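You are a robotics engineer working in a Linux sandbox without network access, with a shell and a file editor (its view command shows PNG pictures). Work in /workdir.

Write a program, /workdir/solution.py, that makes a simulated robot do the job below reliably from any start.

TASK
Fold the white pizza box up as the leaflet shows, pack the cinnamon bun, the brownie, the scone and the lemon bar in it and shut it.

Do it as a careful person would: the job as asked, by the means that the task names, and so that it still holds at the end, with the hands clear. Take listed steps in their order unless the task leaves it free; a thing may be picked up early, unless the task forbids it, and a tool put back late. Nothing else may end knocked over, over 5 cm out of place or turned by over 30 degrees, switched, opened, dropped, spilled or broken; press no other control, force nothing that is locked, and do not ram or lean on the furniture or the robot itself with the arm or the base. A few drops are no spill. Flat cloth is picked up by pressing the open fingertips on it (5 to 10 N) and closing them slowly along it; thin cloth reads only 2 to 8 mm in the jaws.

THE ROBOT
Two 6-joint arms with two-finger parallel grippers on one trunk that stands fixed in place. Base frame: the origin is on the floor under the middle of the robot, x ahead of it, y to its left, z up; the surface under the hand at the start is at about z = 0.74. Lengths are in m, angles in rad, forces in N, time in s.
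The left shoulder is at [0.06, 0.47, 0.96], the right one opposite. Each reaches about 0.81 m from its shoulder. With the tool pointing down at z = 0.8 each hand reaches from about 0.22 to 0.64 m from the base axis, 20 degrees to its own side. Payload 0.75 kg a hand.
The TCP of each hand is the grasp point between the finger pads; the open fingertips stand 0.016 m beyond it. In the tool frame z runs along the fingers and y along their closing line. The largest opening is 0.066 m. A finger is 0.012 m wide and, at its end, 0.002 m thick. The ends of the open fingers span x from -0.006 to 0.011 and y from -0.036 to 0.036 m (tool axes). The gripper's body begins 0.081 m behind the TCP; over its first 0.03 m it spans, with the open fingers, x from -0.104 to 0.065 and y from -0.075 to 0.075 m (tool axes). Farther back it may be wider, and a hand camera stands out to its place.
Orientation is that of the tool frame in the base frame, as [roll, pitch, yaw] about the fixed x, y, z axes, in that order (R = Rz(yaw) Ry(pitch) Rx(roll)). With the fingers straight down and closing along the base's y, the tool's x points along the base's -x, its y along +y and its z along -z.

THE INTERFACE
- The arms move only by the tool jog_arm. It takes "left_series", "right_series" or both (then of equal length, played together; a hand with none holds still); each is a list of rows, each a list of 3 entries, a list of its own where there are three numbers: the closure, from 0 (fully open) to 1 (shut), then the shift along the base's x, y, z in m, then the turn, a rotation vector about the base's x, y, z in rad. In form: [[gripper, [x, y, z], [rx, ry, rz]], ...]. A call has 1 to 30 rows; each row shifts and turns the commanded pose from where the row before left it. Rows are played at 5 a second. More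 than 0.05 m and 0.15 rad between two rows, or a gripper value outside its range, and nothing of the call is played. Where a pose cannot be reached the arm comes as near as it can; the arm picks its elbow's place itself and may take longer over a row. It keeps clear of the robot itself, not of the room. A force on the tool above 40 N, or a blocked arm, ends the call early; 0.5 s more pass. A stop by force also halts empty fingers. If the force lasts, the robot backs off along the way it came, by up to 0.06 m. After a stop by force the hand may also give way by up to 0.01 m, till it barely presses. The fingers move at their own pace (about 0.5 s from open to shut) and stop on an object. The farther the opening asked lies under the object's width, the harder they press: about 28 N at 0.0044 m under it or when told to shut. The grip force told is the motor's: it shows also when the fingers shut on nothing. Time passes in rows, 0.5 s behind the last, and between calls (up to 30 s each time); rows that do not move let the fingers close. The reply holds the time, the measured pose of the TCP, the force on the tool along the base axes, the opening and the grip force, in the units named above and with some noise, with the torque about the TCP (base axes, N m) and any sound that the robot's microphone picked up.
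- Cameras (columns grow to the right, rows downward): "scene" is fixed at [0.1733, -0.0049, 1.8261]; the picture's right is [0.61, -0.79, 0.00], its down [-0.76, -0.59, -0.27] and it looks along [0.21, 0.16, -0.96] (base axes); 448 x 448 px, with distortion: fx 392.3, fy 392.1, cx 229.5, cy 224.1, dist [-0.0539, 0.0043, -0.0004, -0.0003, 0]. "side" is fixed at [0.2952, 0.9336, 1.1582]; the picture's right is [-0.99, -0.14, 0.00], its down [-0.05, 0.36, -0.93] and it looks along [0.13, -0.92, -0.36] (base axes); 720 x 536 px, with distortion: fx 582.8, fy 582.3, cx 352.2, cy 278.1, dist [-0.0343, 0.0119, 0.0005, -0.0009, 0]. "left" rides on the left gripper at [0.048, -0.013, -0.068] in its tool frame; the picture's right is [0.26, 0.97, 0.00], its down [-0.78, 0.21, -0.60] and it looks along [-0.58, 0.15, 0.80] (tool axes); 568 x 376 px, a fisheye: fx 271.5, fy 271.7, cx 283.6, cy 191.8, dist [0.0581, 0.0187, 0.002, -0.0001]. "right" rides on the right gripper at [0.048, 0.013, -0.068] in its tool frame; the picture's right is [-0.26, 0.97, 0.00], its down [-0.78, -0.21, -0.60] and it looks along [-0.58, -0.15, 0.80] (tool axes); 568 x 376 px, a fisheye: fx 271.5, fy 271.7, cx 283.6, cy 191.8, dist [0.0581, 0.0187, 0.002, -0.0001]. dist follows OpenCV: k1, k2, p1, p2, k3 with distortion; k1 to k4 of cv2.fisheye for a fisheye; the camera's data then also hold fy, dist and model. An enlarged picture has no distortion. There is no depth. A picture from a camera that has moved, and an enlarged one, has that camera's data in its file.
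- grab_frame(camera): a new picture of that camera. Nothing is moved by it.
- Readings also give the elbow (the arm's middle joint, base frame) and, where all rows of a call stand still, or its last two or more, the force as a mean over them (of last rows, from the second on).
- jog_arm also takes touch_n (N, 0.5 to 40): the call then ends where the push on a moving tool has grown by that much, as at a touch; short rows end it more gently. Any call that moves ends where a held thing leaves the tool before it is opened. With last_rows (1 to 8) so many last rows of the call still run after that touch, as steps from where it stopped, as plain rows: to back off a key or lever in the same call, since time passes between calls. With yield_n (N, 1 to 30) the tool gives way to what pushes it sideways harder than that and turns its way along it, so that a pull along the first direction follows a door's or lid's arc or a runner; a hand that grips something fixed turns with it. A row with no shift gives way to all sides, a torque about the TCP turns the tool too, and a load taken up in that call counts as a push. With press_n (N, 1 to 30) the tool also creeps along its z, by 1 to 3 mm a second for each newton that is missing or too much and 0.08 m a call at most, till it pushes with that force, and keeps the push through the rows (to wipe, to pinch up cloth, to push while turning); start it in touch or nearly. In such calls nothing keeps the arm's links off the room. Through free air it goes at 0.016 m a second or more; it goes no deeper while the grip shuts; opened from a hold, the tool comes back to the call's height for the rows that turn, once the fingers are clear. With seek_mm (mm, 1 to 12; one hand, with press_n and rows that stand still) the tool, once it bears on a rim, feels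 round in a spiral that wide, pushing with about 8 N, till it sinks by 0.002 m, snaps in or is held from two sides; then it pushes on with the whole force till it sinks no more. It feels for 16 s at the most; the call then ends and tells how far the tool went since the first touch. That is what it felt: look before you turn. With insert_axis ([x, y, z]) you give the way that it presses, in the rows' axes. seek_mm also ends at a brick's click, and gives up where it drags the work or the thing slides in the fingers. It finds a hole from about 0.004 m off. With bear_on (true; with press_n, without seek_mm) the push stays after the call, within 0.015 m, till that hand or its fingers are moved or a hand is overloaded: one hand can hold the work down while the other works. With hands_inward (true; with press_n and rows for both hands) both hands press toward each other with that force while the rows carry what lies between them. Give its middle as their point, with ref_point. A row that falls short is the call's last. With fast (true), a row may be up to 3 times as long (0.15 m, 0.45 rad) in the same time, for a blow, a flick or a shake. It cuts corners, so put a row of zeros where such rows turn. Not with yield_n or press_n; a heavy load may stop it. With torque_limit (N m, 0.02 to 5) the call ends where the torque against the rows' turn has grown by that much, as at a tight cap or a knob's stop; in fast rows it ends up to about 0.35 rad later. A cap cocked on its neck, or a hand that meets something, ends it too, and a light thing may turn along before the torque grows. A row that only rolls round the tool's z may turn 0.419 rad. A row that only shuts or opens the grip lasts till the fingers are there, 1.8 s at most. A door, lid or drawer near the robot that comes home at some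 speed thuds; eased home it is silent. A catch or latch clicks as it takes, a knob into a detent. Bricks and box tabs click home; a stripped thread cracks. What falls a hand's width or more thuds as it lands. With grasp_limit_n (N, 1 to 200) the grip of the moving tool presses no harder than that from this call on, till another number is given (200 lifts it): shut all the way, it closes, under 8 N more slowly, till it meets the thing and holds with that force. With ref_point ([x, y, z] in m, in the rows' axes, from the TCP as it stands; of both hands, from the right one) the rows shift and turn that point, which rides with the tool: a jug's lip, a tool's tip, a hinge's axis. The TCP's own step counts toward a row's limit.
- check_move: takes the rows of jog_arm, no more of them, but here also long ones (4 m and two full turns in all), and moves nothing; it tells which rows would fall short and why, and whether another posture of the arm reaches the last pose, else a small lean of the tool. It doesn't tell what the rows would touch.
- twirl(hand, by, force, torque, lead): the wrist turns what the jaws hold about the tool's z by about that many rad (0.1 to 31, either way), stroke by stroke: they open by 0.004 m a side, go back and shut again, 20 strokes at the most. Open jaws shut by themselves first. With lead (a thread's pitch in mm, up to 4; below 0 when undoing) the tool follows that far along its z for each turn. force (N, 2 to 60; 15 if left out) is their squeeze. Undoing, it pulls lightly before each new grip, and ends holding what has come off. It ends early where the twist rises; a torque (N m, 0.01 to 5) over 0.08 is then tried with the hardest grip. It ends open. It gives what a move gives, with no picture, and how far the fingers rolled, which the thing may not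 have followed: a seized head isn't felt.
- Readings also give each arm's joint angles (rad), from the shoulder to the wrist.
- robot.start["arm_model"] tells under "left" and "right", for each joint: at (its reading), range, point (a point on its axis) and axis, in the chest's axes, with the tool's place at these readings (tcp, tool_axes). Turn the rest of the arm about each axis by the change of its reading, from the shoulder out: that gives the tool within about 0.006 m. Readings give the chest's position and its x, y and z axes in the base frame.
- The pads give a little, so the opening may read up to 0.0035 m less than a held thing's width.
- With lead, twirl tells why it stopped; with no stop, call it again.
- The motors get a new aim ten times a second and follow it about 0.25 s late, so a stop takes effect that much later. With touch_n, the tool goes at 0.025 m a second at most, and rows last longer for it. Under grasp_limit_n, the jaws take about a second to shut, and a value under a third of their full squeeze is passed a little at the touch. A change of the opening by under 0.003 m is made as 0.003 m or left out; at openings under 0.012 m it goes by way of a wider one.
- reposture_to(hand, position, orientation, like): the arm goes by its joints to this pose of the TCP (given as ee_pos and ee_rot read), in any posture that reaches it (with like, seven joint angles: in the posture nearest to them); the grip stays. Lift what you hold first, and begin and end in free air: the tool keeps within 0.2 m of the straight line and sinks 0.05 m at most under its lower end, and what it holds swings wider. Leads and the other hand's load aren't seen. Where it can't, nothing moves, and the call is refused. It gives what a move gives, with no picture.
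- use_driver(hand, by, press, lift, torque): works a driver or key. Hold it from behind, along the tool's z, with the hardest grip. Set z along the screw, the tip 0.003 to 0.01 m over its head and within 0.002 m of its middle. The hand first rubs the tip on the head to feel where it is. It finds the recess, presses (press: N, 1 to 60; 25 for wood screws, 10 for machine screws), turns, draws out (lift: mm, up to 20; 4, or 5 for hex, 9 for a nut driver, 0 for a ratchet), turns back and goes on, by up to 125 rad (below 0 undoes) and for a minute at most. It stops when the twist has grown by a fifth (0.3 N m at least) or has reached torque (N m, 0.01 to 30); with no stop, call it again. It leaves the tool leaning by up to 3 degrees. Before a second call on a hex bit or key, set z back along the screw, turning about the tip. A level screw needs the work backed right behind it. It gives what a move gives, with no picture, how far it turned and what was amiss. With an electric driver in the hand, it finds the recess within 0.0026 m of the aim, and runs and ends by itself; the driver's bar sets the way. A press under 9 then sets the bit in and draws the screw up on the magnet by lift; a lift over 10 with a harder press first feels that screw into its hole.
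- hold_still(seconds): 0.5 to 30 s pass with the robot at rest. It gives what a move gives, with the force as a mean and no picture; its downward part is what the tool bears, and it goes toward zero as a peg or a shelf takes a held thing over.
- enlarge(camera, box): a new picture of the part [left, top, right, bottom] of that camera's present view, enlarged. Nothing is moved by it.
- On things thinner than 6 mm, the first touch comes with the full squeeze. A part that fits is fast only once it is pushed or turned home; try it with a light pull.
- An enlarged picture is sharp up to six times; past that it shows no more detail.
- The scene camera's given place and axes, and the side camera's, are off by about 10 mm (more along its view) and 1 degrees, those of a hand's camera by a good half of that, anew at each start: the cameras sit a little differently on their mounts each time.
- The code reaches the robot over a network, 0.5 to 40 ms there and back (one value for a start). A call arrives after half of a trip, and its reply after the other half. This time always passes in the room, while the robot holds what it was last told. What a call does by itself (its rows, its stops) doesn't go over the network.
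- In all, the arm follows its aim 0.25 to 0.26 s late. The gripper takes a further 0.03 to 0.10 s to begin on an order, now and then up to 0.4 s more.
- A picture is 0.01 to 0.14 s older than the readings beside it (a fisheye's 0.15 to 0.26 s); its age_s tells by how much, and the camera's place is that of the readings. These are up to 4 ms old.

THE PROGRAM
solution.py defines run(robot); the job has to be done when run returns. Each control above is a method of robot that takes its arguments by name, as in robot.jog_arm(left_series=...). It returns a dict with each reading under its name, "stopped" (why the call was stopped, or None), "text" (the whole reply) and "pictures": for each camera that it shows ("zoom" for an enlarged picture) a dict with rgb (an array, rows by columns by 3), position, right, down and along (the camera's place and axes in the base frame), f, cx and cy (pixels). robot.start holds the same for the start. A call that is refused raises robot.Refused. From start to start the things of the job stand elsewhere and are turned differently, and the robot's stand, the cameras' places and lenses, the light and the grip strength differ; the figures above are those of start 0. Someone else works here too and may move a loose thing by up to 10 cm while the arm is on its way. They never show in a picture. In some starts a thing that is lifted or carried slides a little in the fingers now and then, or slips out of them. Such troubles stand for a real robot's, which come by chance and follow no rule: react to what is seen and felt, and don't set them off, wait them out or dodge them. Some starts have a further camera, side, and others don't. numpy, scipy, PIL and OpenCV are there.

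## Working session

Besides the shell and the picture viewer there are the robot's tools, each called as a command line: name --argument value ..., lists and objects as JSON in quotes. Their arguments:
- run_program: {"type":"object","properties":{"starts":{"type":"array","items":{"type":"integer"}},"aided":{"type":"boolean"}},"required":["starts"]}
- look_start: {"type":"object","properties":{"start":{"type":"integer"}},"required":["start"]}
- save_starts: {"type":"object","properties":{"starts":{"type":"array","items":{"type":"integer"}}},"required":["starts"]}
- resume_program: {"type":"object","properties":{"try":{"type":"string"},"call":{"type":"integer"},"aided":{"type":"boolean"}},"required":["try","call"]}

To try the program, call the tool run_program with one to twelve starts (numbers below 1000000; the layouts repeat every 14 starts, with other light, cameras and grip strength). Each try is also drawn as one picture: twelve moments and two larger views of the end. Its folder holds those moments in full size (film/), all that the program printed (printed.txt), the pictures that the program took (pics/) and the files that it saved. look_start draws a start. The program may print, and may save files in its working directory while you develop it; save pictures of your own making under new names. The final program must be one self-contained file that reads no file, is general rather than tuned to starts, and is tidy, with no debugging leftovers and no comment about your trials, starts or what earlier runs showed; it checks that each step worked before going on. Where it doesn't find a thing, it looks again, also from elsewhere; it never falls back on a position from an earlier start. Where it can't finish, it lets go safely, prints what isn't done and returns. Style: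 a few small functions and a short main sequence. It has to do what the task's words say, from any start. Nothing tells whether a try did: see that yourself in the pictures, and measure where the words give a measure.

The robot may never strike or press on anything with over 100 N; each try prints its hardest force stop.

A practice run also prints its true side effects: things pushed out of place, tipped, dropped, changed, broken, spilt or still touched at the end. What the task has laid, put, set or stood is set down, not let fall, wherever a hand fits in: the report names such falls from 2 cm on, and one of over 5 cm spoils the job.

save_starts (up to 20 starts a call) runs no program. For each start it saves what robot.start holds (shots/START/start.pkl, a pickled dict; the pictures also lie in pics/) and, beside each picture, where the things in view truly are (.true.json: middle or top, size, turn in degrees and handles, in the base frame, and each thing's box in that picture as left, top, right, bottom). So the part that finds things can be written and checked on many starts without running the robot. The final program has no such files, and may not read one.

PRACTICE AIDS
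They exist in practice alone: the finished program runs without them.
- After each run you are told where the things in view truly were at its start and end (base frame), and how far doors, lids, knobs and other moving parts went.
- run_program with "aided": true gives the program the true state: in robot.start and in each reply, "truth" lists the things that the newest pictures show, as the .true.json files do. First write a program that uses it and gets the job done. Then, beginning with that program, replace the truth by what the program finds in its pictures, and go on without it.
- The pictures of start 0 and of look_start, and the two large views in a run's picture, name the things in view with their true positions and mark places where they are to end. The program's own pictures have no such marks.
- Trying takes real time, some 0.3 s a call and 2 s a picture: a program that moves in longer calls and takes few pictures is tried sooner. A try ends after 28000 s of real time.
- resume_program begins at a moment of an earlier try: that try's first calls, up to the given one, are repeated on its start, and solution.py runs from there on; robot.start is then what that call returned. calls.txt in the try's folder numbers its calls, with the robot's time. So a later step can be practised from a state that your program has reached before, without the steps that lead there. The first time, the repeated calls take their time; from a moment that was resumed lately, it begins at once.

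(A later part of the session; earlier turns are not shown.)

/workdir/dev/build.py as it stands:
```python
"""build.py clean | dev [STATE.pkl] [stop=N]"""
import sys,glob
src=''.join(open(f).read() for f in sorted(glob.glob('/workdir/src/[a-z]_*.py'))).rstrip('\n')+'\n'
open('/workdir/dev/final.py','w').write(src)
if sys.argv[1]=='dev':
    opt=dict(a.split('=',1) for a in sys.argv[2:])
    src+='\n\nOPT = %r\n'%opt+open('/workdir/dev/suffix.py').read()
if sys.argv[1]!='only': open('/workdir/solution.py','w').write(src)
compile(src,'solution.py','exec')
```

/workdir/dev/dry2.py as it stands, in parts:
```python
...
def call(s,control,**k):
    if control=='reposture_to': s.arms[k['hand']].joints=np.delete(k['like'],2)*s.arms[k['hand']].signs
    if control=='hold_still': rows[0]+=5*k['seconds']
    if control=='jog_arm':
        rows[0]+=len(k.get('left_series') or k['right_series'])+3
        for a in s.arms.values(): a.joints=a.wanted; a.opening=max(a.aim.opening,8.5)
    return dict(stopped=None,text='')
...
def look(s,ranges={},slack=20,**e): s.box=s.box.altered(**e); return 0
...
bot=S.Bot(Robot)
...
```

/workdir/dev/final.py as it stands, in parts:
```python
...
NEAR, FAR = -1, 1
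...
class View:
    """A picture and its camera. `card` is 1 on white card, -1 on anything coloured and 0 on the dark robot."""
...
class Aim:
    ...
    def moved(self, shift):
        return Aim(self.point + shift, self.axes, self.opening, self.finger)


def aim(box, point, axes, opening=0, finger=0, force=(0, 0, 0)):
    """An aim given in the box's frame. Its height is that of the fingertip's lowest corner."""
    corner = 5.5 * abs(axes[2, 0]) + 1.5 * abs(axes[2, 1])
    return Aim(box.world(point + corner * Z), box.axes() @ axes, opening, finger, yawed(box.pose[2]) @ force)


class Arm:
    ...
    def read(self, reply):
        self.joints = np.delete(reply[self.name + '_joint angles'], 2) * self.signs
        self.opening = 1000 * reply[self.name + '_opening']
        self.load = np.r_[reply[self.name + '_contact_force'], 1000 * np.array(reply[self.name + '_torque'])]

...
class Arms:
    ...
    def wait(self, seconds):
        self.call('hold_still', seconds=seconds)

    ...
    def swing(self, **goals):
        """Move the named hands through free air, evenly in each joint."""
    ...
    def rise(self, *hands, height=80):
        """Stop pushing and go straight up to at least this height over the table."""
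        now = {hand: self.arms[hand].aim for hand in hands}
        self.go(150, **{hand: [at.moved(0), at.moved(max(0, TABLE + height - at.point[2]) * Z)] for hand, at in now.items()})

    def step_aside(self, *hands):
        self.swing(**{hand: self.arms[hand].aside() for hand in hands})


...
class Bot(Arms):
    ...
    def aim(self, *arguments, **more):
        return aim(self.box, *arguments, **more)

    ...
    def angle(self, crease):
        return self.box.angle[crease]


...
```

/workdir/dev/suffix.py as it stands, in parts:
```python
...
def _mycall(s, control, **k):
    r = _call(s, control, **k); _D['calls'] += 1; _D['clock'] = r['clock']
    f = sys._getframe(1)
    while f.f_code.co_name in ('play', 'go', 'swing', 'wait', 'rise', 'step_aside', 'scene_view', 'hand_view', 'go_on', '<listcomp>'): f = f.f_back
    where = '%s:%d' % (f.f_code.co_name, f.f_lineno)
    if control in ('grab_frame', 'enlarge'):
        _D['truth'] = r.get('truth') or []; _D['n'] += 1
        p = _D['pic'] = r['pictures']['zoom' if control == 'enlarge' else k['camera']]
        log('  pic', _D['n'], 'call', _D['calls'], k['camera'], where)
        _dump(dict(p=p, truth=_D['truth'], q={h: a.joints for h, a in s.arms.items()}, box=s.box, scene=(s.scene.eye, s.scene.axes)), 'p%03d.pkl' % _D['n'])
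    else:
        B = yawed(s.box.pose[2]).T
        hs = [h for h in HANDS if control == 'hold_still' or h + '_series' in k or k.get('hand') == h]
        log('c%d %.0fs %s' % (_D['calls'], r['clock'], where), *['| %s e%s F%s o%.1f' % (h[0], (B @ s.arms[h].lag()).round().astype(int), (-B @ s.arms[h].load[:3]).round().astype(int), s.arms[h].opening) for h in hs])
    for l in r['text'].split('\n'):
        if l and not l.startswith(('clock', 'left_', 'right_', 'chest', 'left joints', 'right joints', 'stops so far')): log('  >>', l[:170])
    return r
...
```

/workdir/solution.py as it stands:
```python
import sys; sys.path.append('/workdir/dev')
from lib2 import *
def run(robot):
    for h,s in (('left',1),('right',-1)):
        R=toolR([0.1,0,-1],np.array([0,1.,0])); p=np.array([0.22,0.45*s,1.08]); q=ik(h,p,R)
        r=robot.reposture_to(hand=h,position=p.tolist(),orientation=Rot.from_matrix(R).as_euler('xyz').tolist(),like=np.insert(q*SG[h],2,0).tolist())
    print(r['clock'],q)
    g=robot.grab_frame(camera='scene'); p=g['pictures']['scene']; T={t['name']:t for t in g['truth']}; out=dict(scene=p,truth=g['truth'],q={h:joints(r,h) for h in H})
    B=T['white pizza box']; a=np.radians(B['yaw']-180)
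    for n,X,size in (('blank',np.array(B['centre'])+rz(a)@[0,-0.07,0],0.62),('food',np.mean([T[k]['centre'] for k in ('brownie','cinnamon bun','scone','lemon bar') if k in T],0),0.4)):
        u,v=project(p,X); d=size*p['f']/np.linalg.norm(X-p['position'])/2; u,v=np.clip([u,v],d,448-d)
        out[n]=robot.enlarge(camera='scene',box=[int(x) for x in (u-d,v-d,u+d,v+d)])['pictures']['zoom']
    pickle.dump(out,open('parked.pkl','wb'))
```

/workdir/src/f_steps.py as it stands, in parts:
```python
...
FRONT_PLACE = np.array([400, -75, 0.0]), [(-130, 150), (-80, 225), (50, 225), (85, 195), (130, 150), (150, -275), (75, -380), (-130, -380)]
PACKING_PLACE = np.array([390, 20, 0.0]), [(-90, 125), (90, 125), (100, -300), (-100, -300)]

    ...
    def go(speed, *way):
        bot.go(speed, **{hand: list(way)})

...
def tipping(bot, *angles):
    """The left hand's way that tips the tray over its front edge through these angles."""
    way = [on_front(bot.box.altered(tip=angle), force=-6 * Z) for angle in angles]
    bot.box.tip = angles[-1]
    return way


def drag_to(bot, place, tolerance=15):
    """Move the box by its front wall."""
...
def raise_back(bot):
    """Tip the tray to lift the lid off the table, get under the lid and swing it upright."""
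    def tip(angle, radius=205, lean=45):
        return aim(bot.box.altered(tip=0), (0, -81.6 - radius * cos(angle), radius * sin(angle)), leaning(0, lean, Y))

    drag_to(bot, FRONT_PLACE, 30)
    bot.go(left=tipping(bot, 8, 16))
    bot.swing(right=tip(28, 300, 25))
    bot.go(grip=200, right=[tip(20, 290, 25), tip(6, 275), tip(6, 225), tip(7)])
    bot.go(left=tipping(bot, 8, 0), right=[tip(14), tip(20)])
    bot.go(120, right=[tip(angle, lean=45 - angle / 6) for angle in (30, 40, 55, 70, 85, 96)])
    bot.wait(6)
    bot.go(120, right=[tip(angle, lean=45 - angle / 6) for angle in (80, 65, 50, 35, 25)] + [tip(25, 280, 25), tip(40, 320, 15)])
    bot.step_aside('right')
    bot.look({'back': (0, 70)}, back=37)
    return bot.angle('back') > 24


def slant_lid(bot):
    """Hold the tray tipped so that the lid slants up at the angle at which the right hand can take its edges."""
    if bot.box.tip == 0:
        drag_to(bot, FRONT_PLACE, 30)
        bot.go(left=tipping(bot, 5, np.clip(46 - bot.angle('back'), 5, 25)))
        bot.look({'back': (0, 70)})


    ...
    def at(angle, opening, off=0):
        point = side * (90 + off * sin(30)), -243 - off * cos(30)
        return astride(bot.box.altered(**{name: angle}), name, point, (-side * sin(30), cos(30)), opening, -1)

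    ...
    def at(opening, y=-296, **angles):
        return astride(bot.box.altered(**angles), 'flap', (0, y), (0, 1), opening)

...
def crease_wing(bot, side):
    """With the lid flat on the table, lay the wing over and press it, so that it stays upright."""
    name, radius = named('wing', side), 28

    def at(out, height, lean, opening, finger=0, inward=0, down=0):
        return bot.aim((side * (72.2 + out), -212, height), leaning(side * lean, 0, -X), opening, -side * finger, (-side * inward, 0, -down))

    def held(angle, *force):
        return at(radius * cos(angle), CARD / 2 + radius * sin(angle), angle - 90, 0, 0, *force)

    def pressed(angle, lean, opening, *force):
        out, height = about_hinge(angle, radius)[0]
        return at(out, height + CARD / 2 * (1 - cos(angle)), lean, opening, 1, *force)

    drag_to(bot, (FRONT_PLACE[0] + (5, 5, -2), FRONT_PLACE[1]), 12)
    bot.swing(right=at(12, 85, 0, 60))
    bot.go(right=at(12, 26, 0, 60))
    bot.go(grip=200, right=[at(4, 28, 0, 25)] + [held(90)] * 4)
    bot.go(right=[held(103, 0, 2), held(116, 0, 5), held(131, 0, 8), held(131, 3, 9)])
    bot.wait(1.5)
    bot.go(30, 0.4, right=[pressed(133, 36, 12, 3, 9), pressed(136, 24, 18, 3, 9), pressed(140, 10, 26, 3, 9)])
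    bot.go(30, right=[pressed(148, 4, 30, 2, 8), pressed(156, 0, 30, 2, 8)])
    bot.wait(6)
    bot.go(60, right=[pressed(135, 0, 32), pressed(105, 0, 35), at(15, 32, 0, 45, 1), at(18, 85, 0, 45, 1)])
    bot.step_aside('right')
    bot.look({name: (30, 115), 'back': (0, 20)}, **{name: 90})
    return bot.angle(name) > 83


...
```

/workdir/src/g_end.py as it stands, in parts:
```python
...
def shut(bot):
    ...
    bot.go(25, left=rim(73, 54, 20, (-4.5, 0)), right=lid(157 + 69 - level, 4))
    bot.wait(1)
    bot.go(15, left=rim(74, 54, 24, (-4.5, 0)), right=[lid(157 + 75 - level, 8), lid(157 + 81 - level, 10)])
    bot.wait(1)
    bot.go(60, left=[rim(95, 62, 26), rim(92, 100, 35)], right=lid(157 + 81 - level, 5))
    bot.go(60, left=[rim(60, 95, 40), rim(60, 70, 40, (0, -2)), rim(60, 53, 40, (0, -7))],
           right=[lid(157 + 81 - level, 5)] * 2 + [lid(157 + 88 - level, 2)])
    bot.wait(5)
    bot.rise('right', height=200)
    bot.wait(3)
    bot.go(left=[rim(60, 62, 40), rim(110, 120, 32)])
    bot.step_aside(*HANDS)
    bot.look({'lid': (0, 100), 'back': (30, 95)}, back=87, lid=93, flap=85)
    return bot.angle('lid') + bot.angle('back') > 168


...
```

```bash
cd /workdir; python3 - <<'EOF'
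import re
def sub(f,a,b,n=1):
    s=open(f).read(); assert a in s,(f,a); open(f,'w').write(s.replace(a,b) if n==0 else s.replace(a,b,n))
f='src/f_steps.py'
sub(f,'''def slant_lid(bot):
    """Hold the tray tipped so that the lid slants up at the angle at which the right hand can take its edges."""
    if bot.box.tip == 0:
        drag_to(bot, FRONT_PLACE, 30)
        bot.go(left=tipping(bot, 5, np.clip(46 - bot.angle('back'), 5, 25)))
        bot.look({'back': (0, 70)})
''','''def slant_lid(bot, slope):
    """Hold the tray tipped so that the lid slants up at an angle at which the right hand can take its edges."""
    drag_to(bot, LID_PLACE, 20)
    bot.go(left=tipping(bot, np.clip(slope - bot.angle('back'), 5, 25)))
    bot.look({'back': (0, 70)})
''')
sub(f,"    slant_lid(bot)\n    bot.swing(right=at(25","    slant_lid(bot, 44 if side == FAR else 55)\n    bot.swing(right=at(25")
sub(f,"    slant_lid(bot)\n    bot.swing(right=at(60, -350, flap=15))","    slant_lid(bot, 46)\n    bot.swing(right=at(60, -370, flap=15))")
sub(f,"PACKING_PLACE =","LID_PLACE = np.array([397, -70, -5.0]), [(-90, 110), (90, 110), (150, -275), (75, -380), (-130, -380)]\nPACKING_PLACE =")
sub(f,"drag_to(bot, FRONT_PLACE, 30)","drag_to(bot, LID_PLACE, 20)")
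sub(f,"drag_to(bot, (FRONT_PLACE[0] + (5, 5, -2), FRONT_PLACE[1]), 12)","drag_to(bot, (LID_PLACE[0] + (8, 0, 3), LID_PLACE[1]), 12)")
f='src/g_end.py'
sub(f,"    bot.rise('right', height=200)\n","    bot.go(right=[bot.right.aim.moved(0), bot.right.aim.moved([0, -40, 80])])\n")
EOF
cat > dev/ed.py <<'EOF'
def sub(f,a,b,n=1):
    f='/workdir/src/'+[x for x in __import__('os').listdir('/workdir/src') if x.startswith(f+'_')][0] if len(f)==1 else f
    s=open(f).read(); assert a in s,(f,a); assert n==0 or s.count(a)==1,('many',a); open(f,'w').write(s.replace(a,b))
EOF
python3 dev/build.py dev; python3 dev/dry2.py 1 v | tail -14 | cut -c1-170
```

```text
turn the far wing in       True [400. -75.   0.] 18s l el1.24 p0.85 r-1.1..-1.1 r el0.82 p0.78 r1.4..2.7
turn the near wing in      True [400. -75.   0.] 22s 0:swr1074:f-/flap l el1.35 p0.56 r-1.0..-1.0 r el1.22 p0.39 r-1.6..2.1
turn the flap in           True [400. -75.   0.] 24s 0:swr1097:f+/flap l el1.07 p0.68 r-1.1..-1.0 r el1.86 p0.62 r-1.0..1.7
   JUMP right [ 0.5  0.4  2.1 -0.8  0.3 -0.3] [ 0.6  0.4  2.2 -1.5  0.3  0.4]
   JUMP right [ 0.6  0.4  2.2 -1.5  0.3  0.4] [ 0.6  0.5  2.2 -2.   0.4  1. ]
crease the far wing        True [400. -75.   0.] 30s r el1.56 p0.29 r-1.2..1.7
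crease the near wing       True [400. -75.   0.] 29s r el1.57 p0.60 r-1.3..1.7
stand the lid up           True [390.  20.   0.] 36s l el1.07 p0.72 r-1.1..1.4 r el1.75 p0.83 r-1.1..1.7
pack the cinnamon bun      True [390.  20.   0.] 17s l el1.14 p0.69 r0.7..1.6
pack the lemon bar         True [390.  20.   0.] 18s l el0.82 p0.59 r0.7..1.7
pack the brownie           True [390.  20.   0.] 16s l el1.48 p0.39 r0.8..1.4
pack the scone             True [390.  20.   0.] 17s l el1.25 p0.50 r0.9..1.9
shut the lid               True [390.  20.   0.] 50s l el1.64 p0.60 r-2.1..1.4 r el1.04 p0.69 r-0.8..1.7
total 689.8
```

```bash
cd /workdir; python3 - <<'EOF'
import sys; sys.path.append('dev')
from ed import sub
sub('f',"[at(62, 30), at(62, 30, 70)])\n","[at(62, 30), at(62, 30, 80)])\n    bot.step_aside('right')\n")
EOF
python3 dev/build.py dev; python3 dev/dry2.py 1 | tail -8 | cut -c1-170
```

```text
   right 158/25 148/23 205/58 162/52 142/63 161/24 147/48 263/103 250/104 212/54
fold the near side wall    True [ 395. -155.    0.] 32s 5:rail/platform:878
raise the front wall       True [400. -75.   0.] 36s 12:f-/fish:962
roll the front wall over   True [400. -75.   0.] 40s 13:f-/fish:976
turn the flap in           True [400. -75.   0.] 23s 0:swr1098:f+/flap
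   JUMP right [ 0.5  0.4  2.1 -0.8  0.3 -0.3] [ 0.6  0.4  2.2 -1.5  0.3  0.4]
   JUMP right [ 0.6  0.4  2.2 -1.5  0.3  0.4] [ 0.6  0.5  2.2 -2.   0.4  1. ]
total 697.4
```

run_program --starts '[1]' --aided true

```text
start 1: the simulator could not run this start; take another
```

```bash
cd /workdir; ls runs | tail -3; ls -la runs/$(ls runs | tail -1) | head -20; tail -5 runs/$(ls runs | tail -1)/trace.txt
```

```text
056_start23
056_start24
056_start25
total 2584
drwxr-xr-x  4 agent agent    4096 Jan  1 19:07 .
drwxr-xr-x 68 agent agent    4096 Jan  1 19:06 ..
-rw-r--r--  1 agent agent      93 Jan  1  1970 calls.txt
drwxr-xr-x  2 agent agent    4096 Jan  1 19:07 film
-rw-r--r--  1 agent agent  804159 Jan  1  1970 film.png
-rw-r--r--  1 agent agent 1809426 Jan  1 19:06 parked.pkl
drwxr-xr-x  2 agent agent    4096 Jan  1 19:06 pics
-rw-r--r--  1 agent agent      36 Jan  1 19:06 printed.txt
-rw-r--r--  1 agent agent    1046 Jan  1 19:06 solution.pytail: cannot open 'runs/056_start25/trace.txt' for reading: No such file or directory
```

run_program --starts '[15]' --aided true

```text
start 15: the program ran to its end; ended at 4 s after 3 calls; force stops 0; side effects: none; picture: runs/058_start15/film.png
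truly, at the start (base frame, m): white pizza box middle [0.39, 0.006, 0.741], turned 180.0 degrees; cinnamon bun middle [0.442, 0.301, 0.762], turned 17.0 degrees; white pizza box inside top [0.39, 0.004, 0.743], turned 180.0 degrees; brownie middle [0.356, 0.277, 0.761], turned 23.0 degrees; scone middle [0.328, 0.365, 0.763], turned 37.0 degrees; lemon bar middle [0.414, 0.39, 0.76], turned 102.0 degrees; white pizza box right side middle [0.287, 0.006, 0.741], turned to -0.0 degrees (shut 90.0, open 0.0); white pizza box right front ear middle [0.288, 0.114, 0.741], turned to -0.0 degrees (shut 90.0, open 0.0); white pizza box front wall middle [0.39, 0.113, 0.741], turned to -0.0 degrees (shut 90.0, open 0.0); white pizza box right back ear middle [0.287, -0.101, 0.741], turned to 0.0 degrees (shut 90.0, open 0.0); white pizza box wall top middle [0.39, 0.142, 0.741], turned to -0.0 degrees (shut 90.0, open 0.0); white pizza box back wall middle [0.389, -0.101, 0.741], turned to -0.0 degrees (shut 90.0, open 0.0); white pizza box inner wall middle [0.39, 0.171, 0.741], turned to 0.0 degrees (shut 90.0, open 0.0); white pizza box left side middle [0.492, 0.006, 0.741], turned to -0.0 degrees (shut 90.0, open 0.0); bun board middle [0.385, 0.333, 0.745], turned -163.0 degrees; white pizza box left front ear middle [0.492, 0.114, 0.741], turned to -0.0 degrees (shut 90.0, open 0.0)
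truly, at the end (base frame, m): white pizza box middle [0.39, 0.006, 0.741], turned 180.0 degrees; cinnamon bun middle [0.442, 0.301, 0.762], turned 17.0 degrees; white pizza box inside top [0.39, 0.004, 0.743], turned 180.0 degrees; brownie middle [0.356, 0.277, 0.761], turned 23.0 degrees; scone middle [0.328, 0.365, 0.763], turned 37.0 degrees; lemon bar middle [0.414, 0.39, 0.76], turned 102.0 degrees; bun board middle [0.385, 0.333, 0.745], turned -163.0 degrees; white pizza box lid flap middle [0.389, -0.3, 0.741], turned to 0.0 degrees (shut 90.0, open 0.0); white pizza box right lid wing middle [0.298, -0.206, 0.741], turned to 0.0 degrees (shut 90.0, open 0.0); white pizza box lid middle [0.389, -0.203, 0.741], turned to 0.0 degrees (shut 90.0, open 0.0); white pizza box inner wall middle [0.39, 0.171, 0.741], turned to 0.0 degrees (shut 90.0, open 0.0)
truly, parts that move: white pizza box right side turns from 90 (shut) to 0 (open) degrees: -0 at the start, -0 to -0 on the way, -0 at the end; white pizza box right front ear turns from 90 (shut) to 0 (open) degrees: -0 at the start, -0 to -0 on the way, -0 at the end; white pizza box front wall turns from 90 (shut) to 0 (open) degrees: -0 at the start, -0 to -0 on the way, -0 at the end; white pizza box right back ear turns from 90 (shut) to 0 (open) degrees: 0 at the start, 0 to 0 on the way, 0 at the end; white pizza box wall top turns from 90 (shut) to 0 (open) degrees: -0 at the start, -0 to -0 on the way, -0 at the end; white pizza box back wall turns from 90 (shut) to 0 (open) degrees: -0 at the start, -0 to -0 on the way, -0 at the end; white pizza box inner wall turns from 90 (shut) to 0 (open) degrees: 0 at the start, 0 to 0 on the way, 0 at the end; white pizza box left side turns from 90 (shut)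 to 0 (open) degrees: -0 at the start, -0 to -0 on the way, -0 at the end
Traceback (most recent call last):
  File "solution.py", line 1397, in run
    try: _run(robot)
         ~~~~^^^^^^^
  File "solution.py", line 1306, in run
    if not succeeds(bot, *job):
           ~~~~~~~~^^^^^^^^^^^
  File "solution.py", line 1390, in succeeds
    return _succeeds(bot, what, traced, *arguments)
  File "solution.py", line 1294, in succeeds
    if step(bot, *arguments):
       ~~~~^^^^^^^^^^^^^^^^^
  File "solution.py", line 1385, in traced
    try: ok = step(*a)
              ~~~~^^^^
  File "solution.py", line 692, in find_blank
    bot.box = search_box(bot.scene_view(), Box([400, -50, 0]), 300, range(-180, 180, 5))
                         ~~~~~~~~~~~~~~^^
  File "solution.py", line 645, in scene_view
    picture = self.call('grab_frame', camera='scene')['pictures']['scene']
              ~~~~~~~~~^^^^^^^^^^^^^^^^^^^^^^^^^^^^^^
  File "solution.py", line 1332, in _mycall
    r = _call(s, control, **k); _D['calls'] += 1; _D['clock'] = r['clock']
  File "solution.py", line 525, in call
    arm.read(reply)
    ~~~~~~~~^^^^^^^
  File "solution.py", line 434, in read
    self.joints = np.delete(reply[self.name + '_joint angles'], 2) * self.signs
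                            ~~~~~^^^^^^^^^^^^^^^^^^^^^^^^^^^^^
KeyError: 'left_joint angles'
```

```bash
cd /workdir; python3 - <<'EOF'
import sys; sys.path.append('dev')
from ed import sub
sub('d',"""        for arm in self.arms.values():
            arm.read(reply)
        return reply
""","""        if 'left_opening' in reply:
            for arm in self.arms.values():
                arm.read(reply)
        return reply
""")
sub('e',"""        view, arm = View(self.call('grab_frame'""","""        self.wait(0.5)
        view, arm = View(self.call('grab_frame'""")
EOF
sed -i "s/_D\['clock'\] = r\['clock'\]/_D['clock'] = r.get('clock', _D['clock'])/" dev/suffix.py
sed -i "s/    if control in ('grab_frame', 'enlarge'):/    if _D['calls'] == 3: print(list(r))\n&/" dev/suffix.py
python3 dev/build.py dev
```

```text
(no output)
```

run_program --starts '[15]' --aided true

```text
start 15: the program ran to its end; ended at 315 s after 187 calls; force stops 1, the hardest at 40 N; side effects: none; picture: runs/059_start15/film.png
truly, at the start (base frame, m): white pizza box middle [0.39, 0.006, 0.741], turned 180.0 degrees; cinnamon bun middle [0.442, 0.301, 0.762], turned 17.0 degrees; white pizza box inside top [0.39, 0.004, 0.743], turned 180.0 degrees; brownie middle [0.356, 0.277, 0.761], turned 23.0 degrees; scone middle [0.328, 0.365, 0.763], turned 37.0 degrees; lemon bar middle [0.414, 0.39, 0.76], turned 102.0 degrees; white pizza box right side middle [0.287, 0.006, 0.741], turned to -0.0 degrees (shut 90.0, open 0.0); white pizza box right front ear middle [0.288, 0.114, 0.741], turned to -0.0 degrees (shut 90.0, open 0.0); white pizza box front wall middle [0.39, 0.113, 0.741], turned to -0.0 degrees (shut 90.0, open 0.0); white pizza box right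 back ear middle [0.287, -0.101, 0.741], turned to 0.0 degrees (shut 90.0, open 0.0); white pizza box wall top middle [0.39, 0.142, 0.741], turned to -0.0 degrees (shut 90.0, open 0.0); white pizza box back wall middle [0.389, -0.101, 0.741], turned to -0.0 degrees (shut 90.0, open 0.0); white pizza box inner wall middle [0.39, 0.171, 0.741], turned to 0.0 degrees (shut 90.0, open 0.0); white pizza box left side middle [0.492, 0.006, 0.741], turned to -0.0 degrees (shut 90.0, open 0.0); bun board middle [0.385, 0.333, 0.745], turned -163.0 degrees; white pizza box left front ear middle [0.492, 0.114, 0.741], turned to -0.0 degrees (shut 90.0, open 0.0)
truly, at the end (base frame, m): white pizza box middle [0.415, -0.167, 0.742], turned -180.0 degrees; cinnamon bun middle [0.442, 0.301, 0.762], turned 17.0 degrees; white pizza box inside top [0.415, -0.169, 0.743], turned -180.0 degrees; brownie middle [0.356, 0.277, 0.761], turned 23.0 degrees; scone middle [0.328, 0.365, 0.763], turned 37.0 degrees; lemon bar middle [0.414, 0.39, 0.76], turned 102.0 degrees; white pizza box right lid wing middle [0.325, -0.38, 0.742], turned to 0.0 degrees (shut 90.0, open 0.0); white pizza box right back ear middle [0.327, -0.272, 0.767], turned to -24.1 degrees (shut 90.0, open 0.0); white pizza box lid flap middle [0.417, -0.473, 0.742], turned to 0.0 degrees (shut 90.0, open 0.0); white pizza box lid middle [0.416, -0.376, 0.742], turned to -0.0 degrees (shut 90.0, open 0.0); bun board middle [0.385, 0.333, 0.745], turned -163.0 degrees; white pizza box back wall middle [0.415, -0.274, 0.742], turned to 0.0 degrees (shut 90.0, open 0.0); white pizza box right side middle [0.338, -0.168, 0.767], turned to 88.9 degrees (shut 90.0, open 0.0); white pizza box left lid wing middle [0.508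, -0.379, 0.742], turned to 0.0 degrees (shut 90.0, open 0.0); white pizza box left back ear middle [0.503, -0.271, 0.767], turned to -20.6 degrees (shut 90.0, open 0.0)
truly, parts that move: white pizza box right side turns from 90 (shut) to 0 (open) degrees: -0 at the start, -0 to 152.3 on the way, 88.9 at the end; white pizza box right front ear turns from 90 (shut) to 0 (open) degrees: -0 at the start, -50.2 to -0 on the way, -24.1 at the end; white pizza box front wall turns from 90 (shut) to 0 (open) degrees: -0 at the start, -0 to 0.1 on the way, 0 at the end; white pizza box right back ear turns from 90 (shut) to 0 (open) degrees: 0 at the start, -50.1 to 0.1 on the way, -24.1 at the end; white pizza box wall top turns from 90 (shut) to 0 (open) degrees: -0 at the start, -0.1 to 0.3 on the way, -0.1 at the end; white pizza box back wall turns from 90 (shut) to 0 (open) degrees: -0 at the start, -0 to -0 on the way, 0 at the end; white pizza box inner wall turns from 90 (shut) to 0 (open) degrees: 0 at the start, 0 to 0.1 on the way, 0.1 at the end; white pizza box left side turns from 90 (shut) to 0 (open) degrees: -0 at the start, -0 to 151.6 on the way, 87.8 at the end
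['stopped', 'text', 'taken', 'truth', 'pictures']
Could not fold the near side wall yet.
Could not fold the near side wall: stopped in row 3 (right hand): the force on the tool passed its limit at 40 N (the readings are from after the stop); the commanded pose is now the measured one.
Could not fold the far back ear: the left hand cannot reach [ 416. -141.  756.].
Could not fold the far back ear: the left hand cannot reach [ 416. -141.  756.].
Could not fold the far back ear: the left hand cannot reach [ 416. -140.  756.].
Not done: fold the far back ear; fold the near back ear; fold the far front ear; fold the near front ear; raise the front wall; roll the front wall over; raise the back wall; turn the far wing in; turn the near wing in; turn the flap in; crease the far wing; crease the near wing; stand the lid up; pack the cinnamon bun; pack the lemon bar; pack the brownie; pack the scone; shut the lid
```

```bash
cd /workdir; cut -c1-175 runs/059_start15/trace.txt | grep -v "^  pic\|hand_view\|calibrate:" | head -190
```

```text
JOB 0 find the blank call 0 0s
c1 2s reposture:542 | l e[-80  12  33] F[-3  1 -2] o65.9
c2 4s reposture:542 | r e[ -38 -489  102] F[-2  0 -3] o65.9
  >> taken
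  >> 1.96 times; it has an f, cx and cy of its own
  L2 [401.4 -20.4  -0.6] moved [ 1.4 -0.4 -0.6] mis 0.11 err [ 11.4 -26.4  -0.6]  0.9s
  align True [345.  346.  119.5   0.1] [ 12.5 -17.1 -17.2] [0.8 0.5 0.1]
JOB 1 slide the blank into reach call 4 4s
c5 6s survey:762 | l e[ 0 -1  3] F[0 0 2] o65.9 | r e[-1  0  0] F[-1 -1 -1] o65.9
  >> 2.22 times; it has an f, cx and cy of its own
  L3 [401.2 -20.7  -0.6] moved [-0.2 -0.3  0. ] mis 0.01 err [ 11.2 -26.7  -0.6]  0.6s
  >> taken
  >> 2.80 times; it has an f, cx and cy of its own
  food cinnamon bun 0.91 [456.5 274.  750. ] 0 err [ 14.5 -27. ] yaw 17.0 tilt 0
  food lemon bar 0.44 [444.5 148.  750. ] 0 err [  30.5 -242. ] yaw 102.0 tilt 0
  food brownie 0.91 [371. 250. 750.] 20 err [ 15. -27.] yaw 23.0 tilt 0
  food scone 0.96 [344.  338.5 750. ] 0 err [ 16.  -26.5] yaw 37.0 tilt 0
  >> taken
  food brownie 0.88 [370. 250. 750.] 20 err [ 14. -27.] yaw 23.0 tilt 0
  >> 2.83 times; it has an f, cx and cy of its own
  food cinnamon bun 0.91 [456.5 273.5 750. ] 0 err [ 14.5 -27.5] yaw 17.0 tilt 0
  food lemon bar 0.81 [429.5 362.  750. ] 100 err [ 15.5 -28. ] yaw 102.0 tilt 0
  food brownie 0.91 [371. 251. 750.] 20 err [ 15. -26.] yaw 23.0 tilt 0
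  food scone 0.96 [344. 338. 750.] 0 err [ 16. -27.] yaw 37.0 tilt 0
c11 11s slide:822 | l e[ 1 -2  0] F[ 4 -3  0] o50.0 | r e[-3  2  4] F[ 5  6 -1] o46.1
  >> 2.22 times; it has an f, cx and cy of its own
  L8 [401.1 -20.7  -0.6] moved [-0.1 -0.1  0. ] mis 0.04 err [ 11.1 -26.7  -0.6]  0.5s
c13 13s slide:824 | l e[-4  0  0] F[ 1 -1 -2] o50.0 | r e[-5  1 -1] F[ 0 -1 -2] o46.1
c14 14s slide:826 | l e[-3  2  5] F[  2  -5 -24] o50.5 | r e[-7 -2  0] F[  6   7 -20] o44.9
c15 15s slide:826 | l e[-4  2  0] F[-5  5 -4] o49.4 | r e[-7 -2  0] F[  7   8 -21] o44.7
c16 19s slide:836 | l e[ 4  8 -1] F[ -2  -2 -16] o49.8 | r e[ 1 -1  0] F[-2  0  0] o46.1
c17 21s slide:837 | l e[5 1 3] F[ 0 -1  3] o50.0 | r e[ 1  0 -1] F[-1  1  3] o46.1
  >> 2.22 times; it has an f, cx and cy of its own
  L9 [ 402.2 -145.8    0.9] moved [7.2 9.2 0.9] mis 0.01 err [ 10.2 -26.8  -0.1]  0.8s
JOB 2 calibrate the arms call 18 21s
  >> 2.23 times; it has an f, cx and cy of its own
  L10 [ 402.8 -145.8    0.7] moved [ 0.6 -0.  -0.1] mis 0.01 err [ 10.8 -26.8  -0.3]  0.8s
  >> taken
  align True [207.  208.   51.    0.1] [ -1.7 -42.6   2.6] [-0.4 -4.1 -2. ]
  >> taken
  align True [282.  282.   85.6   0.1] [  3.1 -44.7   2.3] [-0.7 -4.2 -3. ]
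  >> taken
  align True [276.  276.  100.6   0.1] [  6.9 -41.7  -1.6] [-0.2 -4.9 -2.2]
  >> taken
  align True [254.  255.   89.3   0.1] [  3.1 -43.   -1.5] [-0.6 -4.9 -1.6]
  >> taken
  align True [218.  218.   70.7   0.1] [  0.3 -41.8  -1.5] [ 0.2 -4.5 -0.7]
  >> taken
  align True [215.  216.   77.8   0.1] [  6.5 -40.3  -4.8] [ 0.  -5.2 -1.6]
  >> taken
  align True [84.  84.  35.   0.1] [  5.5 -40.4  -1.5] [-1.5 -5.4 -2.5]
  >> taken
  align True [100.  108.   36.9   0.1] [  3.9 -22.9  -5.3] [-1.  -5.4 -1.9]
  >> taken
  align True [116.  117.   41.2   0.1] [  2.5 -36.5  -3.1] [ 0.3 -5.2 -1.1]
  >> taken
  align True [137.  137.   48.2   0.1] [ -2.3 -35.8  -4.4] [ 1.6 -4.5 -0.9]
  >> taken
  align True [199.  200.   61.1   0.1] [ 13.9 -38.7  -3.7] [ 1.6  2.2 -2.1]
  >> taken
  align True [173.  173.   46.6   0.1] [ 16.3 -38.1  -5.6] [ 1.   2.4 -2.5]
  >> taken
  align True [160.  161.   50.4   0.1] [ 15.4 -39.   -6.7] [ 0.2  2.3 -3. ]
  >> taken
  align True [138.  139.   63.    0.1] [ 12.2 -35.9  -4.4] [ 1.8  1.7 -2.9]
  >> taken
  align True [94.  95.  38.2  0.1] [ 12.8 -43.2  -7.9] [ 0.9  1.7 -4. ]
  >> taken
  align True [146.  147.   21.2   0.1] [ 14.  -33.5  -2. ] [ 2.5  0.5 -3. ]
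  >> taken
  align True [144.  144.   53.6   0.1] [ 19.8 -26.    0.3] [ 2.   1.3 -3.1]
  >> taken
  align True [162.  166.   77.6   0.1] [ 14.7 -25.   -2.4] [ 2.2  1.2 -3.1]
  >> taken
  align True [231.  231.   72.6   0.1] [  9.8 -25.7  -4.3] [ 2.4  1.5 -2.9]
  >> taken
  align True [231.  231.   90.5   0.1] [  5.4 -24.5  -6.7] [ 2.4  1.5 -3. ]
  >> 2.22 times; it has an f, cx and cy of its own
  L31 [ 402.7 -145.8    0.9] moved [-0.2 -0.   0.2] mis 0.01 err [ 10.7 -26.8  -0.1]  0.6s
  fit_arms 1.25 20 gauge [-8.5 23.6 -0.2]
    left [-36.7   1.    3.1  66.5 -53.9 -22.5   0.5  -2.8  -6.   -1.2  -8.4  -1.4  -4.5  -1.4   1.7   2.2 -11.9   0. ]
    right [-30.2   4.9   7.6  47.5  16.9  -3.4   0.9  -0.6  -0.4   4.3  -8.7  -1.2  -5.1   0.1   4.7   0.1  -3.   -0.2]
JOB 3 place the blank call 84 107s
c85 110s survey:762 | l e[ 1 -1 -1] F[3 0 3] o65.9 | r e[ 1 -1 -2] F[2 2 3] o65.9
  >> 2.22 times; it has an f, cx and cy of its own
  L32 [ 394.1 -122.2    0.7] moved [-0.1  0.1 -0.1] mis 0.01 err [ 2.1 -3.2 -0.3]  0.5s
  >> taken
  >> 2.89 times; it has an f, cx and cy of its own
  food cinnamon bun 0.92 [449.2 296.6 750. ] 0 err [ 7.2 -4.4] yaw 17.0 tilt 0
  food lemon bar 0.81 [422.2 386.6 750. ] 100 err [ 8.2 -3.4] yaw 102.0 tilt 0
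  food brownie 0.92 [363.8 274.1 750. ] 20 err [ 7.8 -2.9] yaw 23.0 tilt 0
  food scone 0.96 [336.8 362.6 750. ] 0 err [ 8.8 -2.4] yaw 37.0 tilt 0
c89 114s slide:822 | l e[-1  0  5] F[ 5 -5 -1] o50.0 | r e[2 1 2] F[ 5  4 -1] o46.1
  >> 2.22 times; it has an f, cx and cy of its own
  L35 [ 394.3 -122.5    0.7] moved [ 0.3 -0.3  0. ] mis 0.02 err [ 2.3 -3.5 -0.3]  0.6s
c91 116s slide:824 | l e[-2  1 -1] F[ 0  0 -2] o50.0 | r e[-2  0  2] F[-1 -2 -2] o46.1
c92 117s slide:826 | l e[-4  4 -2] F[  5  -7 -18] o48.9 | r e[-5 -4 -2] F[  2   3 -19] o45.6
c93 118s slide:826 | l e[-4  5 -1] F[  7 -11 -22] o48.9 | r e[-6 -4  0] F[  4   5 -22] o45.6
c94 119s slide:826 | l e[-4  5  0] F[ 10 -11 -24] o48.3 | r e[-6 -4  0] F[  3   4 -19] o45.6
c95 121s slide:836 | l e[4 3 1] F[  0   0 -15] o49.8 | r e[-3  0  1] F[ 4  3 -8] o46.1
c96 122s slide:837 | l e[4 1 4] F[0 1 2] o50.0 | r e[-2  1  2] F[1 0 3] o46.1
  >> 2.24 times; it has an f, cx and cy of its own
  L36 [ 398.5 -149.4   -0.4] moved [ 3.5  5.6 -0.4] mis 0.01 err [ 1.5 -3.4 -0.4]  0.8s
JOB 4 fold the near side wall call 97 122s
c98 125s fold_side:870 | l e[2 0 1] F[ 7 -7 -1] o50.0 | r e[-2 -2  1] F[-4 -4  1] o65.9
  >> 2.24 times; it has an f, cx and cy of its own
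  L37 [ 398.6 -149.7   -0.4] moved [ 0.2 -0.3  0.1] mis 0.01 err [ 1.6 -3.7 -0.4]  0.5s
c100 128s fold_side:872 | l e[0 3 1] F[  7 -10 -28] o50.1 | r e[-2 -2 -1] F[ 0 -1 -2] o65.9
c101 129s fold_side:874 | r e[-4 -3  1] F[  3   2 -16] o65.9
c102 130s fold_side:875 | l e[1 4 1] F[  6 -15 -30] o50.0 | r e[-8 -3  1] F[ 23  12 -21] o66.1
c103 132s fold_side:876 | r e[25 -4  6] F[0 1 3] o65.9
c104 133s fold_side:878 | r e[23 -7  3] F[1 1 4] o65.9
c105 135s fold_side:879 | l e[2 3 2] F[  3 -10 -30] o50.7 | r e[25 -6  4] F[1 1 3] o65.9
c106 137s fold_side:880 | l e[2 3 1] F[  1  -3 -16] o50.5 | r e[-1 -1 -1] F[ 3  3 -3] o65.9
  >> 2.23 times; it has an f, cx and cy of its own
  L38 [ 403.  -151.6    1.3] moved [ 4.4 -1.9  1.7] mis 0.01 err [ 1.  -3.6 -0.7]  NS=6/1 1.2s
c108 143s fold_side:885 | l e[2 1 2] F[  5 -11 -27] o50.1 | r e[ 2 -5 -5] F[ 4  3 -1] o20.0
c109 150s fold_side:886 | l e[2 1 2] F[  4 -11 -27] o50.0 | r e[ 3 -5 -5] F[ 4  4 -2] o20.0
c110 152s fold_side:888 | l e[2 1 1] F[ -2   0 -11] o50.0 | r e[ 1 -1  2] F[0 0 3] o49.8
c111 154s fold_side:890 | l e[2 0 1] F[1 0 2] o50.0 | r e[ 1 -1  1] F[2 0 3] o49.8
c112 158s fold_side:891 | l e[0 0 1] F[-2  1 -1] o50.0 | r e[-2 -2  0] F[-3 -2 -2] o49.8
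  >> 2.22 times; it has an f, cx and cy of its own
  L39 [ 408.4 -155.3    3.2] moved [ 5.4 -3.7  1.9] mis 0.01 err [ 1.4 -3.3 -0.8]  NS=4/1 1.0s
  !! not yet
c114 163s fold_side:870 | l e[ 1 -3  3] F[ 6 -7 -1] o50.0 | r e[-1 -2 -1] F[ 2  3 -1] o65.8
  >> 2.24 times; it has an f, cx and cy of its own
  L40 [ 408.3 -155.6    3.1] moved [-0.  -0.3 -0. ] mis 0.01 err [ 1.3 -3.6 -0.9]  0.7s
c116 166s fold_side:872 | l e[0 4 1] F[  1  -6 -29] o49.8 | r e[-3 -5 -3] F[ 0  0 -3] o65.8
c117 167s fold_side:874 | r e[-4 -5  0] F[  3   2 -20] o65.9
c118 168s fold_side:875 | l e[-1  2  1] F[-4  6 -1] o49.8 | r e[-9 -5  1] F[ 0 -1 -4] o65.9
  >> stopped in row 3 (right hand): the force on the tool passed its limit at 40 N (the readings are from after the stop); the commanded pose is now the measured one
c119 170s fold_side:875 | l e[-1  2  2] F[-4  5 -1] o49.8 | r e[-9 -5  1] F[ 0 -1 -1] o65.9
  !! Failed('stopped in row 3 (right hand): the force on the tool passed its limit at 40 N (the readings are from after the stop); the commanded pose is now the measured one')
c120 172s let_go:1270 | r e[0 1 0] F[1 0 3] o65.8
c121 174s let_go:1271 | r e[ 0  0 -3] F[-2  0 -2] o65.8
c122 175s reposture:542 | r e[-3  0 -5] F[2 1 2] o65.8
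c123 177s let_go:1270 | l e[12  2  7] F[-1  0  4] o64.0
c124 181s let_go:1271 | l e[6 4 8] F[-1  1 -3] o64.0
c125 182s reposture:542 | l e[ 0  1 -1] F[-1 -1 -2] o64.0
c126 186s fold_side:870 | l e[-3  0  3] F[ 7 -7 -1] o50.0 | r e[0 2 1] F[ 2  4 -1] o65.8
  >> 2.24 times; it has an f, cx and cy of its own
  L41 [ 408.8 -156.     3.1] moved [ 0.4 -0.4  0. ] mis 0.01 err [ 1.8 -4.  -0.9]  0.5s
c128 189s fold_side:872 | l e[-3  2  1] F[ 10 -14 -29] o49.6 | r e[-1 -2 -1] F[ 0 -1 -2] o65.8
c129 190s fold_side:874 | r e[-3 -3  1] F[  2   4 -18] o65.7
c130 191s fold_side:875 | l e[-2  3  1] F[  6 -14 -29] o49.6 | r e[-7 -4  1] F[ 24  12 -23] o66.1
c131 193s fold_side:876 | r e[ 4 -5  0] F[12  3  5] o65.9
c132 194s fold_side:878 | r e[ 3 -6 -1] F[13  3  2] o65.9
c133 196s fold_side:879 | l e[0 2 1] F[ -2  -6 -28] o50.3 | r e[ 4 -5  1] F[11  3  2] o65.9
c134 198s fold_side:880 | l e[-2  1  0] F[  4  -6 -18] o50.3 | r e[ 1 -1  1] F[ 3  4 -2] o65.8
  >> 2.23 times; it has an f, cx and cy of its own
  L42 [ 413.8 -157.7    3.9] moved [ 5.  -1.8  0.8] mis 0.02 err [ 1.8 -3.7 -1.1]  NS=13/13 1.1s
c136 204s fold_side:885 | l e[1 0 1] F[  2  -6 -24] o49.6 | r e[4 1 7] F[ 11   8 -22] o20.9
c137 211s fold_side:886 | l e[1 0 1] F[  2 -10 -25] o49.6 | r e[7 0 3] F[  4   2 -11] o20.0
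c138 213s fold_side:888 | l e[0 0 1] F[  0  -2 -10] o49.6 | r e[ 2 -1  0] F[0 0 3] o50.3
c139 215s fold_side:890 | l e[0 0 2] F[ 0 -1  3] o50.0 | r e[ 2 -1  2] F[0 0 3] o50.3
c140 219s fold_side:891 | l e[1 0 3] F[-2  1 -2] o50.0 | r e[-1 -2  1] F[-2  0 -2] o50.3
  >> 2.23 times; it has an f, cx and cy of its own
  L43 [ 421.7 -161.8    5.2] moved [ 7.9 -4.1  1.3] mis 0.01 err [ 0.7 -3.8 -0.8]  NS=82/89 NBE=0/-24 0.9s
JOB 5 fold the far side wall call 141 219s
c142 224s fold_side:870 | l e[-2 -1  2] F[ 6 -8 -1] o44.0 | r e[-2  0  2] F[10  6  0] o65.9
  >> 2.24 times; it has an f, cx and cy of its own
  L44 [ 421.6 -161.4    5.2] moved [-0.1  0.4  0. ] mis 0.05 err [ 0.6 -3.4 -0.8]  NS=82/89 NFE=0/-24 NBE=0/-24 0.6s
c144 227s fold_side:872 | l e[-2  4  1] F[  6 -11 -29] o44.0 | r e[ 0 -1  1] F[-1 -1 -2] o65.9
c145 228s fold_side:874 | r e[-3 -1  1] F[  2   1 -10] o65.8
c146 229s fold_side:875 | l e[-2  2  1] F[  6  -2 -16] o44.0 | r e[-2 -3  1] F[-22  -3  -3] o66.1
c147 231s fold_side:876 | r e[-4 -7 -4] F[-21  -2   4] o65.9
c148 232s fold_side:878 | r e[-3 -9 -3] F[-19  -2   1] o65.9
c149 234s fold_side:879 | l e[-4  1  2] F[  6  -1 -16] o43.7 | r e[-4 -9 -4] F[-19  -1   1] o65.9
c150 236s fold_side:880 | l e[-4  1  0] F[  2  -4 -28] o43.8 | r e[ 0 -3 -1] F[-1 -1 -1] o65.9
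  >> 2.24 times; it has an f, cx and cy of its own
  L45 [ 417.2 -165.5    2.3] moved [-4.5 -4.2 -2.9] mis 0.05 err [ 1.2 -3.5 -0.7]  NS=82/89 NFE=0/-24 NBE=0/-24 FS=18/10 0.8s
c152 242s fold_side:885 | l e[-1  0  1] F[  8  -7 -24] o43.7 | r e[ 4  5 10] F[ -5  -2 -19] o19.6
c153 249s fold_side:886 | l e[-1  0  1] F[  8  -7 -25] o43.7 | r e[0 5 5] F[ -4  -3 -15] o20.0
c154 251s fold_side:888 | l e[-1  1  2] F[  4  -5 -11] o43.7 | r e[0 1 1] F[0 0 2] o49.7
c155 253s fold_side:890 | l e[-1 -2  1] F[0 0 3] o44.0 | r e[1 0 1] F[-1  0  3] o49.7
c156 257s fold_side:891 | l e[ 0 -2  2] F[-2  1 -2] o44.0 | r e[-1 -1  1] F[-3 -1 -2] o49.7
  >> 2.24 times; it has an f, cx and cy of its own
  L46 [ 415.8 -170.6   -0.2] moved [-1.4 -5.1 -2.6] mis 0.06 err [ 0.8 -3.6 -0.2]  NS=82/89 NBE=0/-24 FS=87/? FBE=0/-21 1.1s
JOB 6 fold the far back ear call 157 257s
c158 262s fold_ear:913 | l e[-1 -2  1] F[ 8 -9  0] o55.0 | r e[ 2 -3  0] F[6 2 0] o49.7
  >> 2.23 times; it has an f, cx and cy of its own
  L47 [ 415.9 -170.6   -0.3] moved [ 0.1 -0.  -0.1] mis 0.08 err [ 0.9 -3.6 -0.3]  NS=82/89 NFE=0/-24 FFE=0/-21 FBE=0/-21 1.0s
  !! Failed('the left hand cannot reach [ 416. -141.  756.]')
c160 265s let_go:1270 | r e[ 0 -2  2] F[0 1 3] o63.7
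c161 268s let_go:1271 | r e[ 1 -3  0] F[-2 -1 -2] o63.7
c162 268s reposture:542 | r e[ 0 -1 -1] F[ 1  2 -3] o63.7
c163 270s let_go:1270 | l e[ 1 -1  1] F[-8  9  2] o65.9
c164 274s let_go:1271 | l e[-2  0  3] F[-2  1 -2] o65.9
c165 275s reposture:542 | l e[-1  1  0] F[-1 -1 -3] o65.9
c166 279s fold_ear:913 | l e[-6 -7  4] F[ 8 -9 -2] o55.0 | r e[1 0 0] F[6 3 0] o49.7
```

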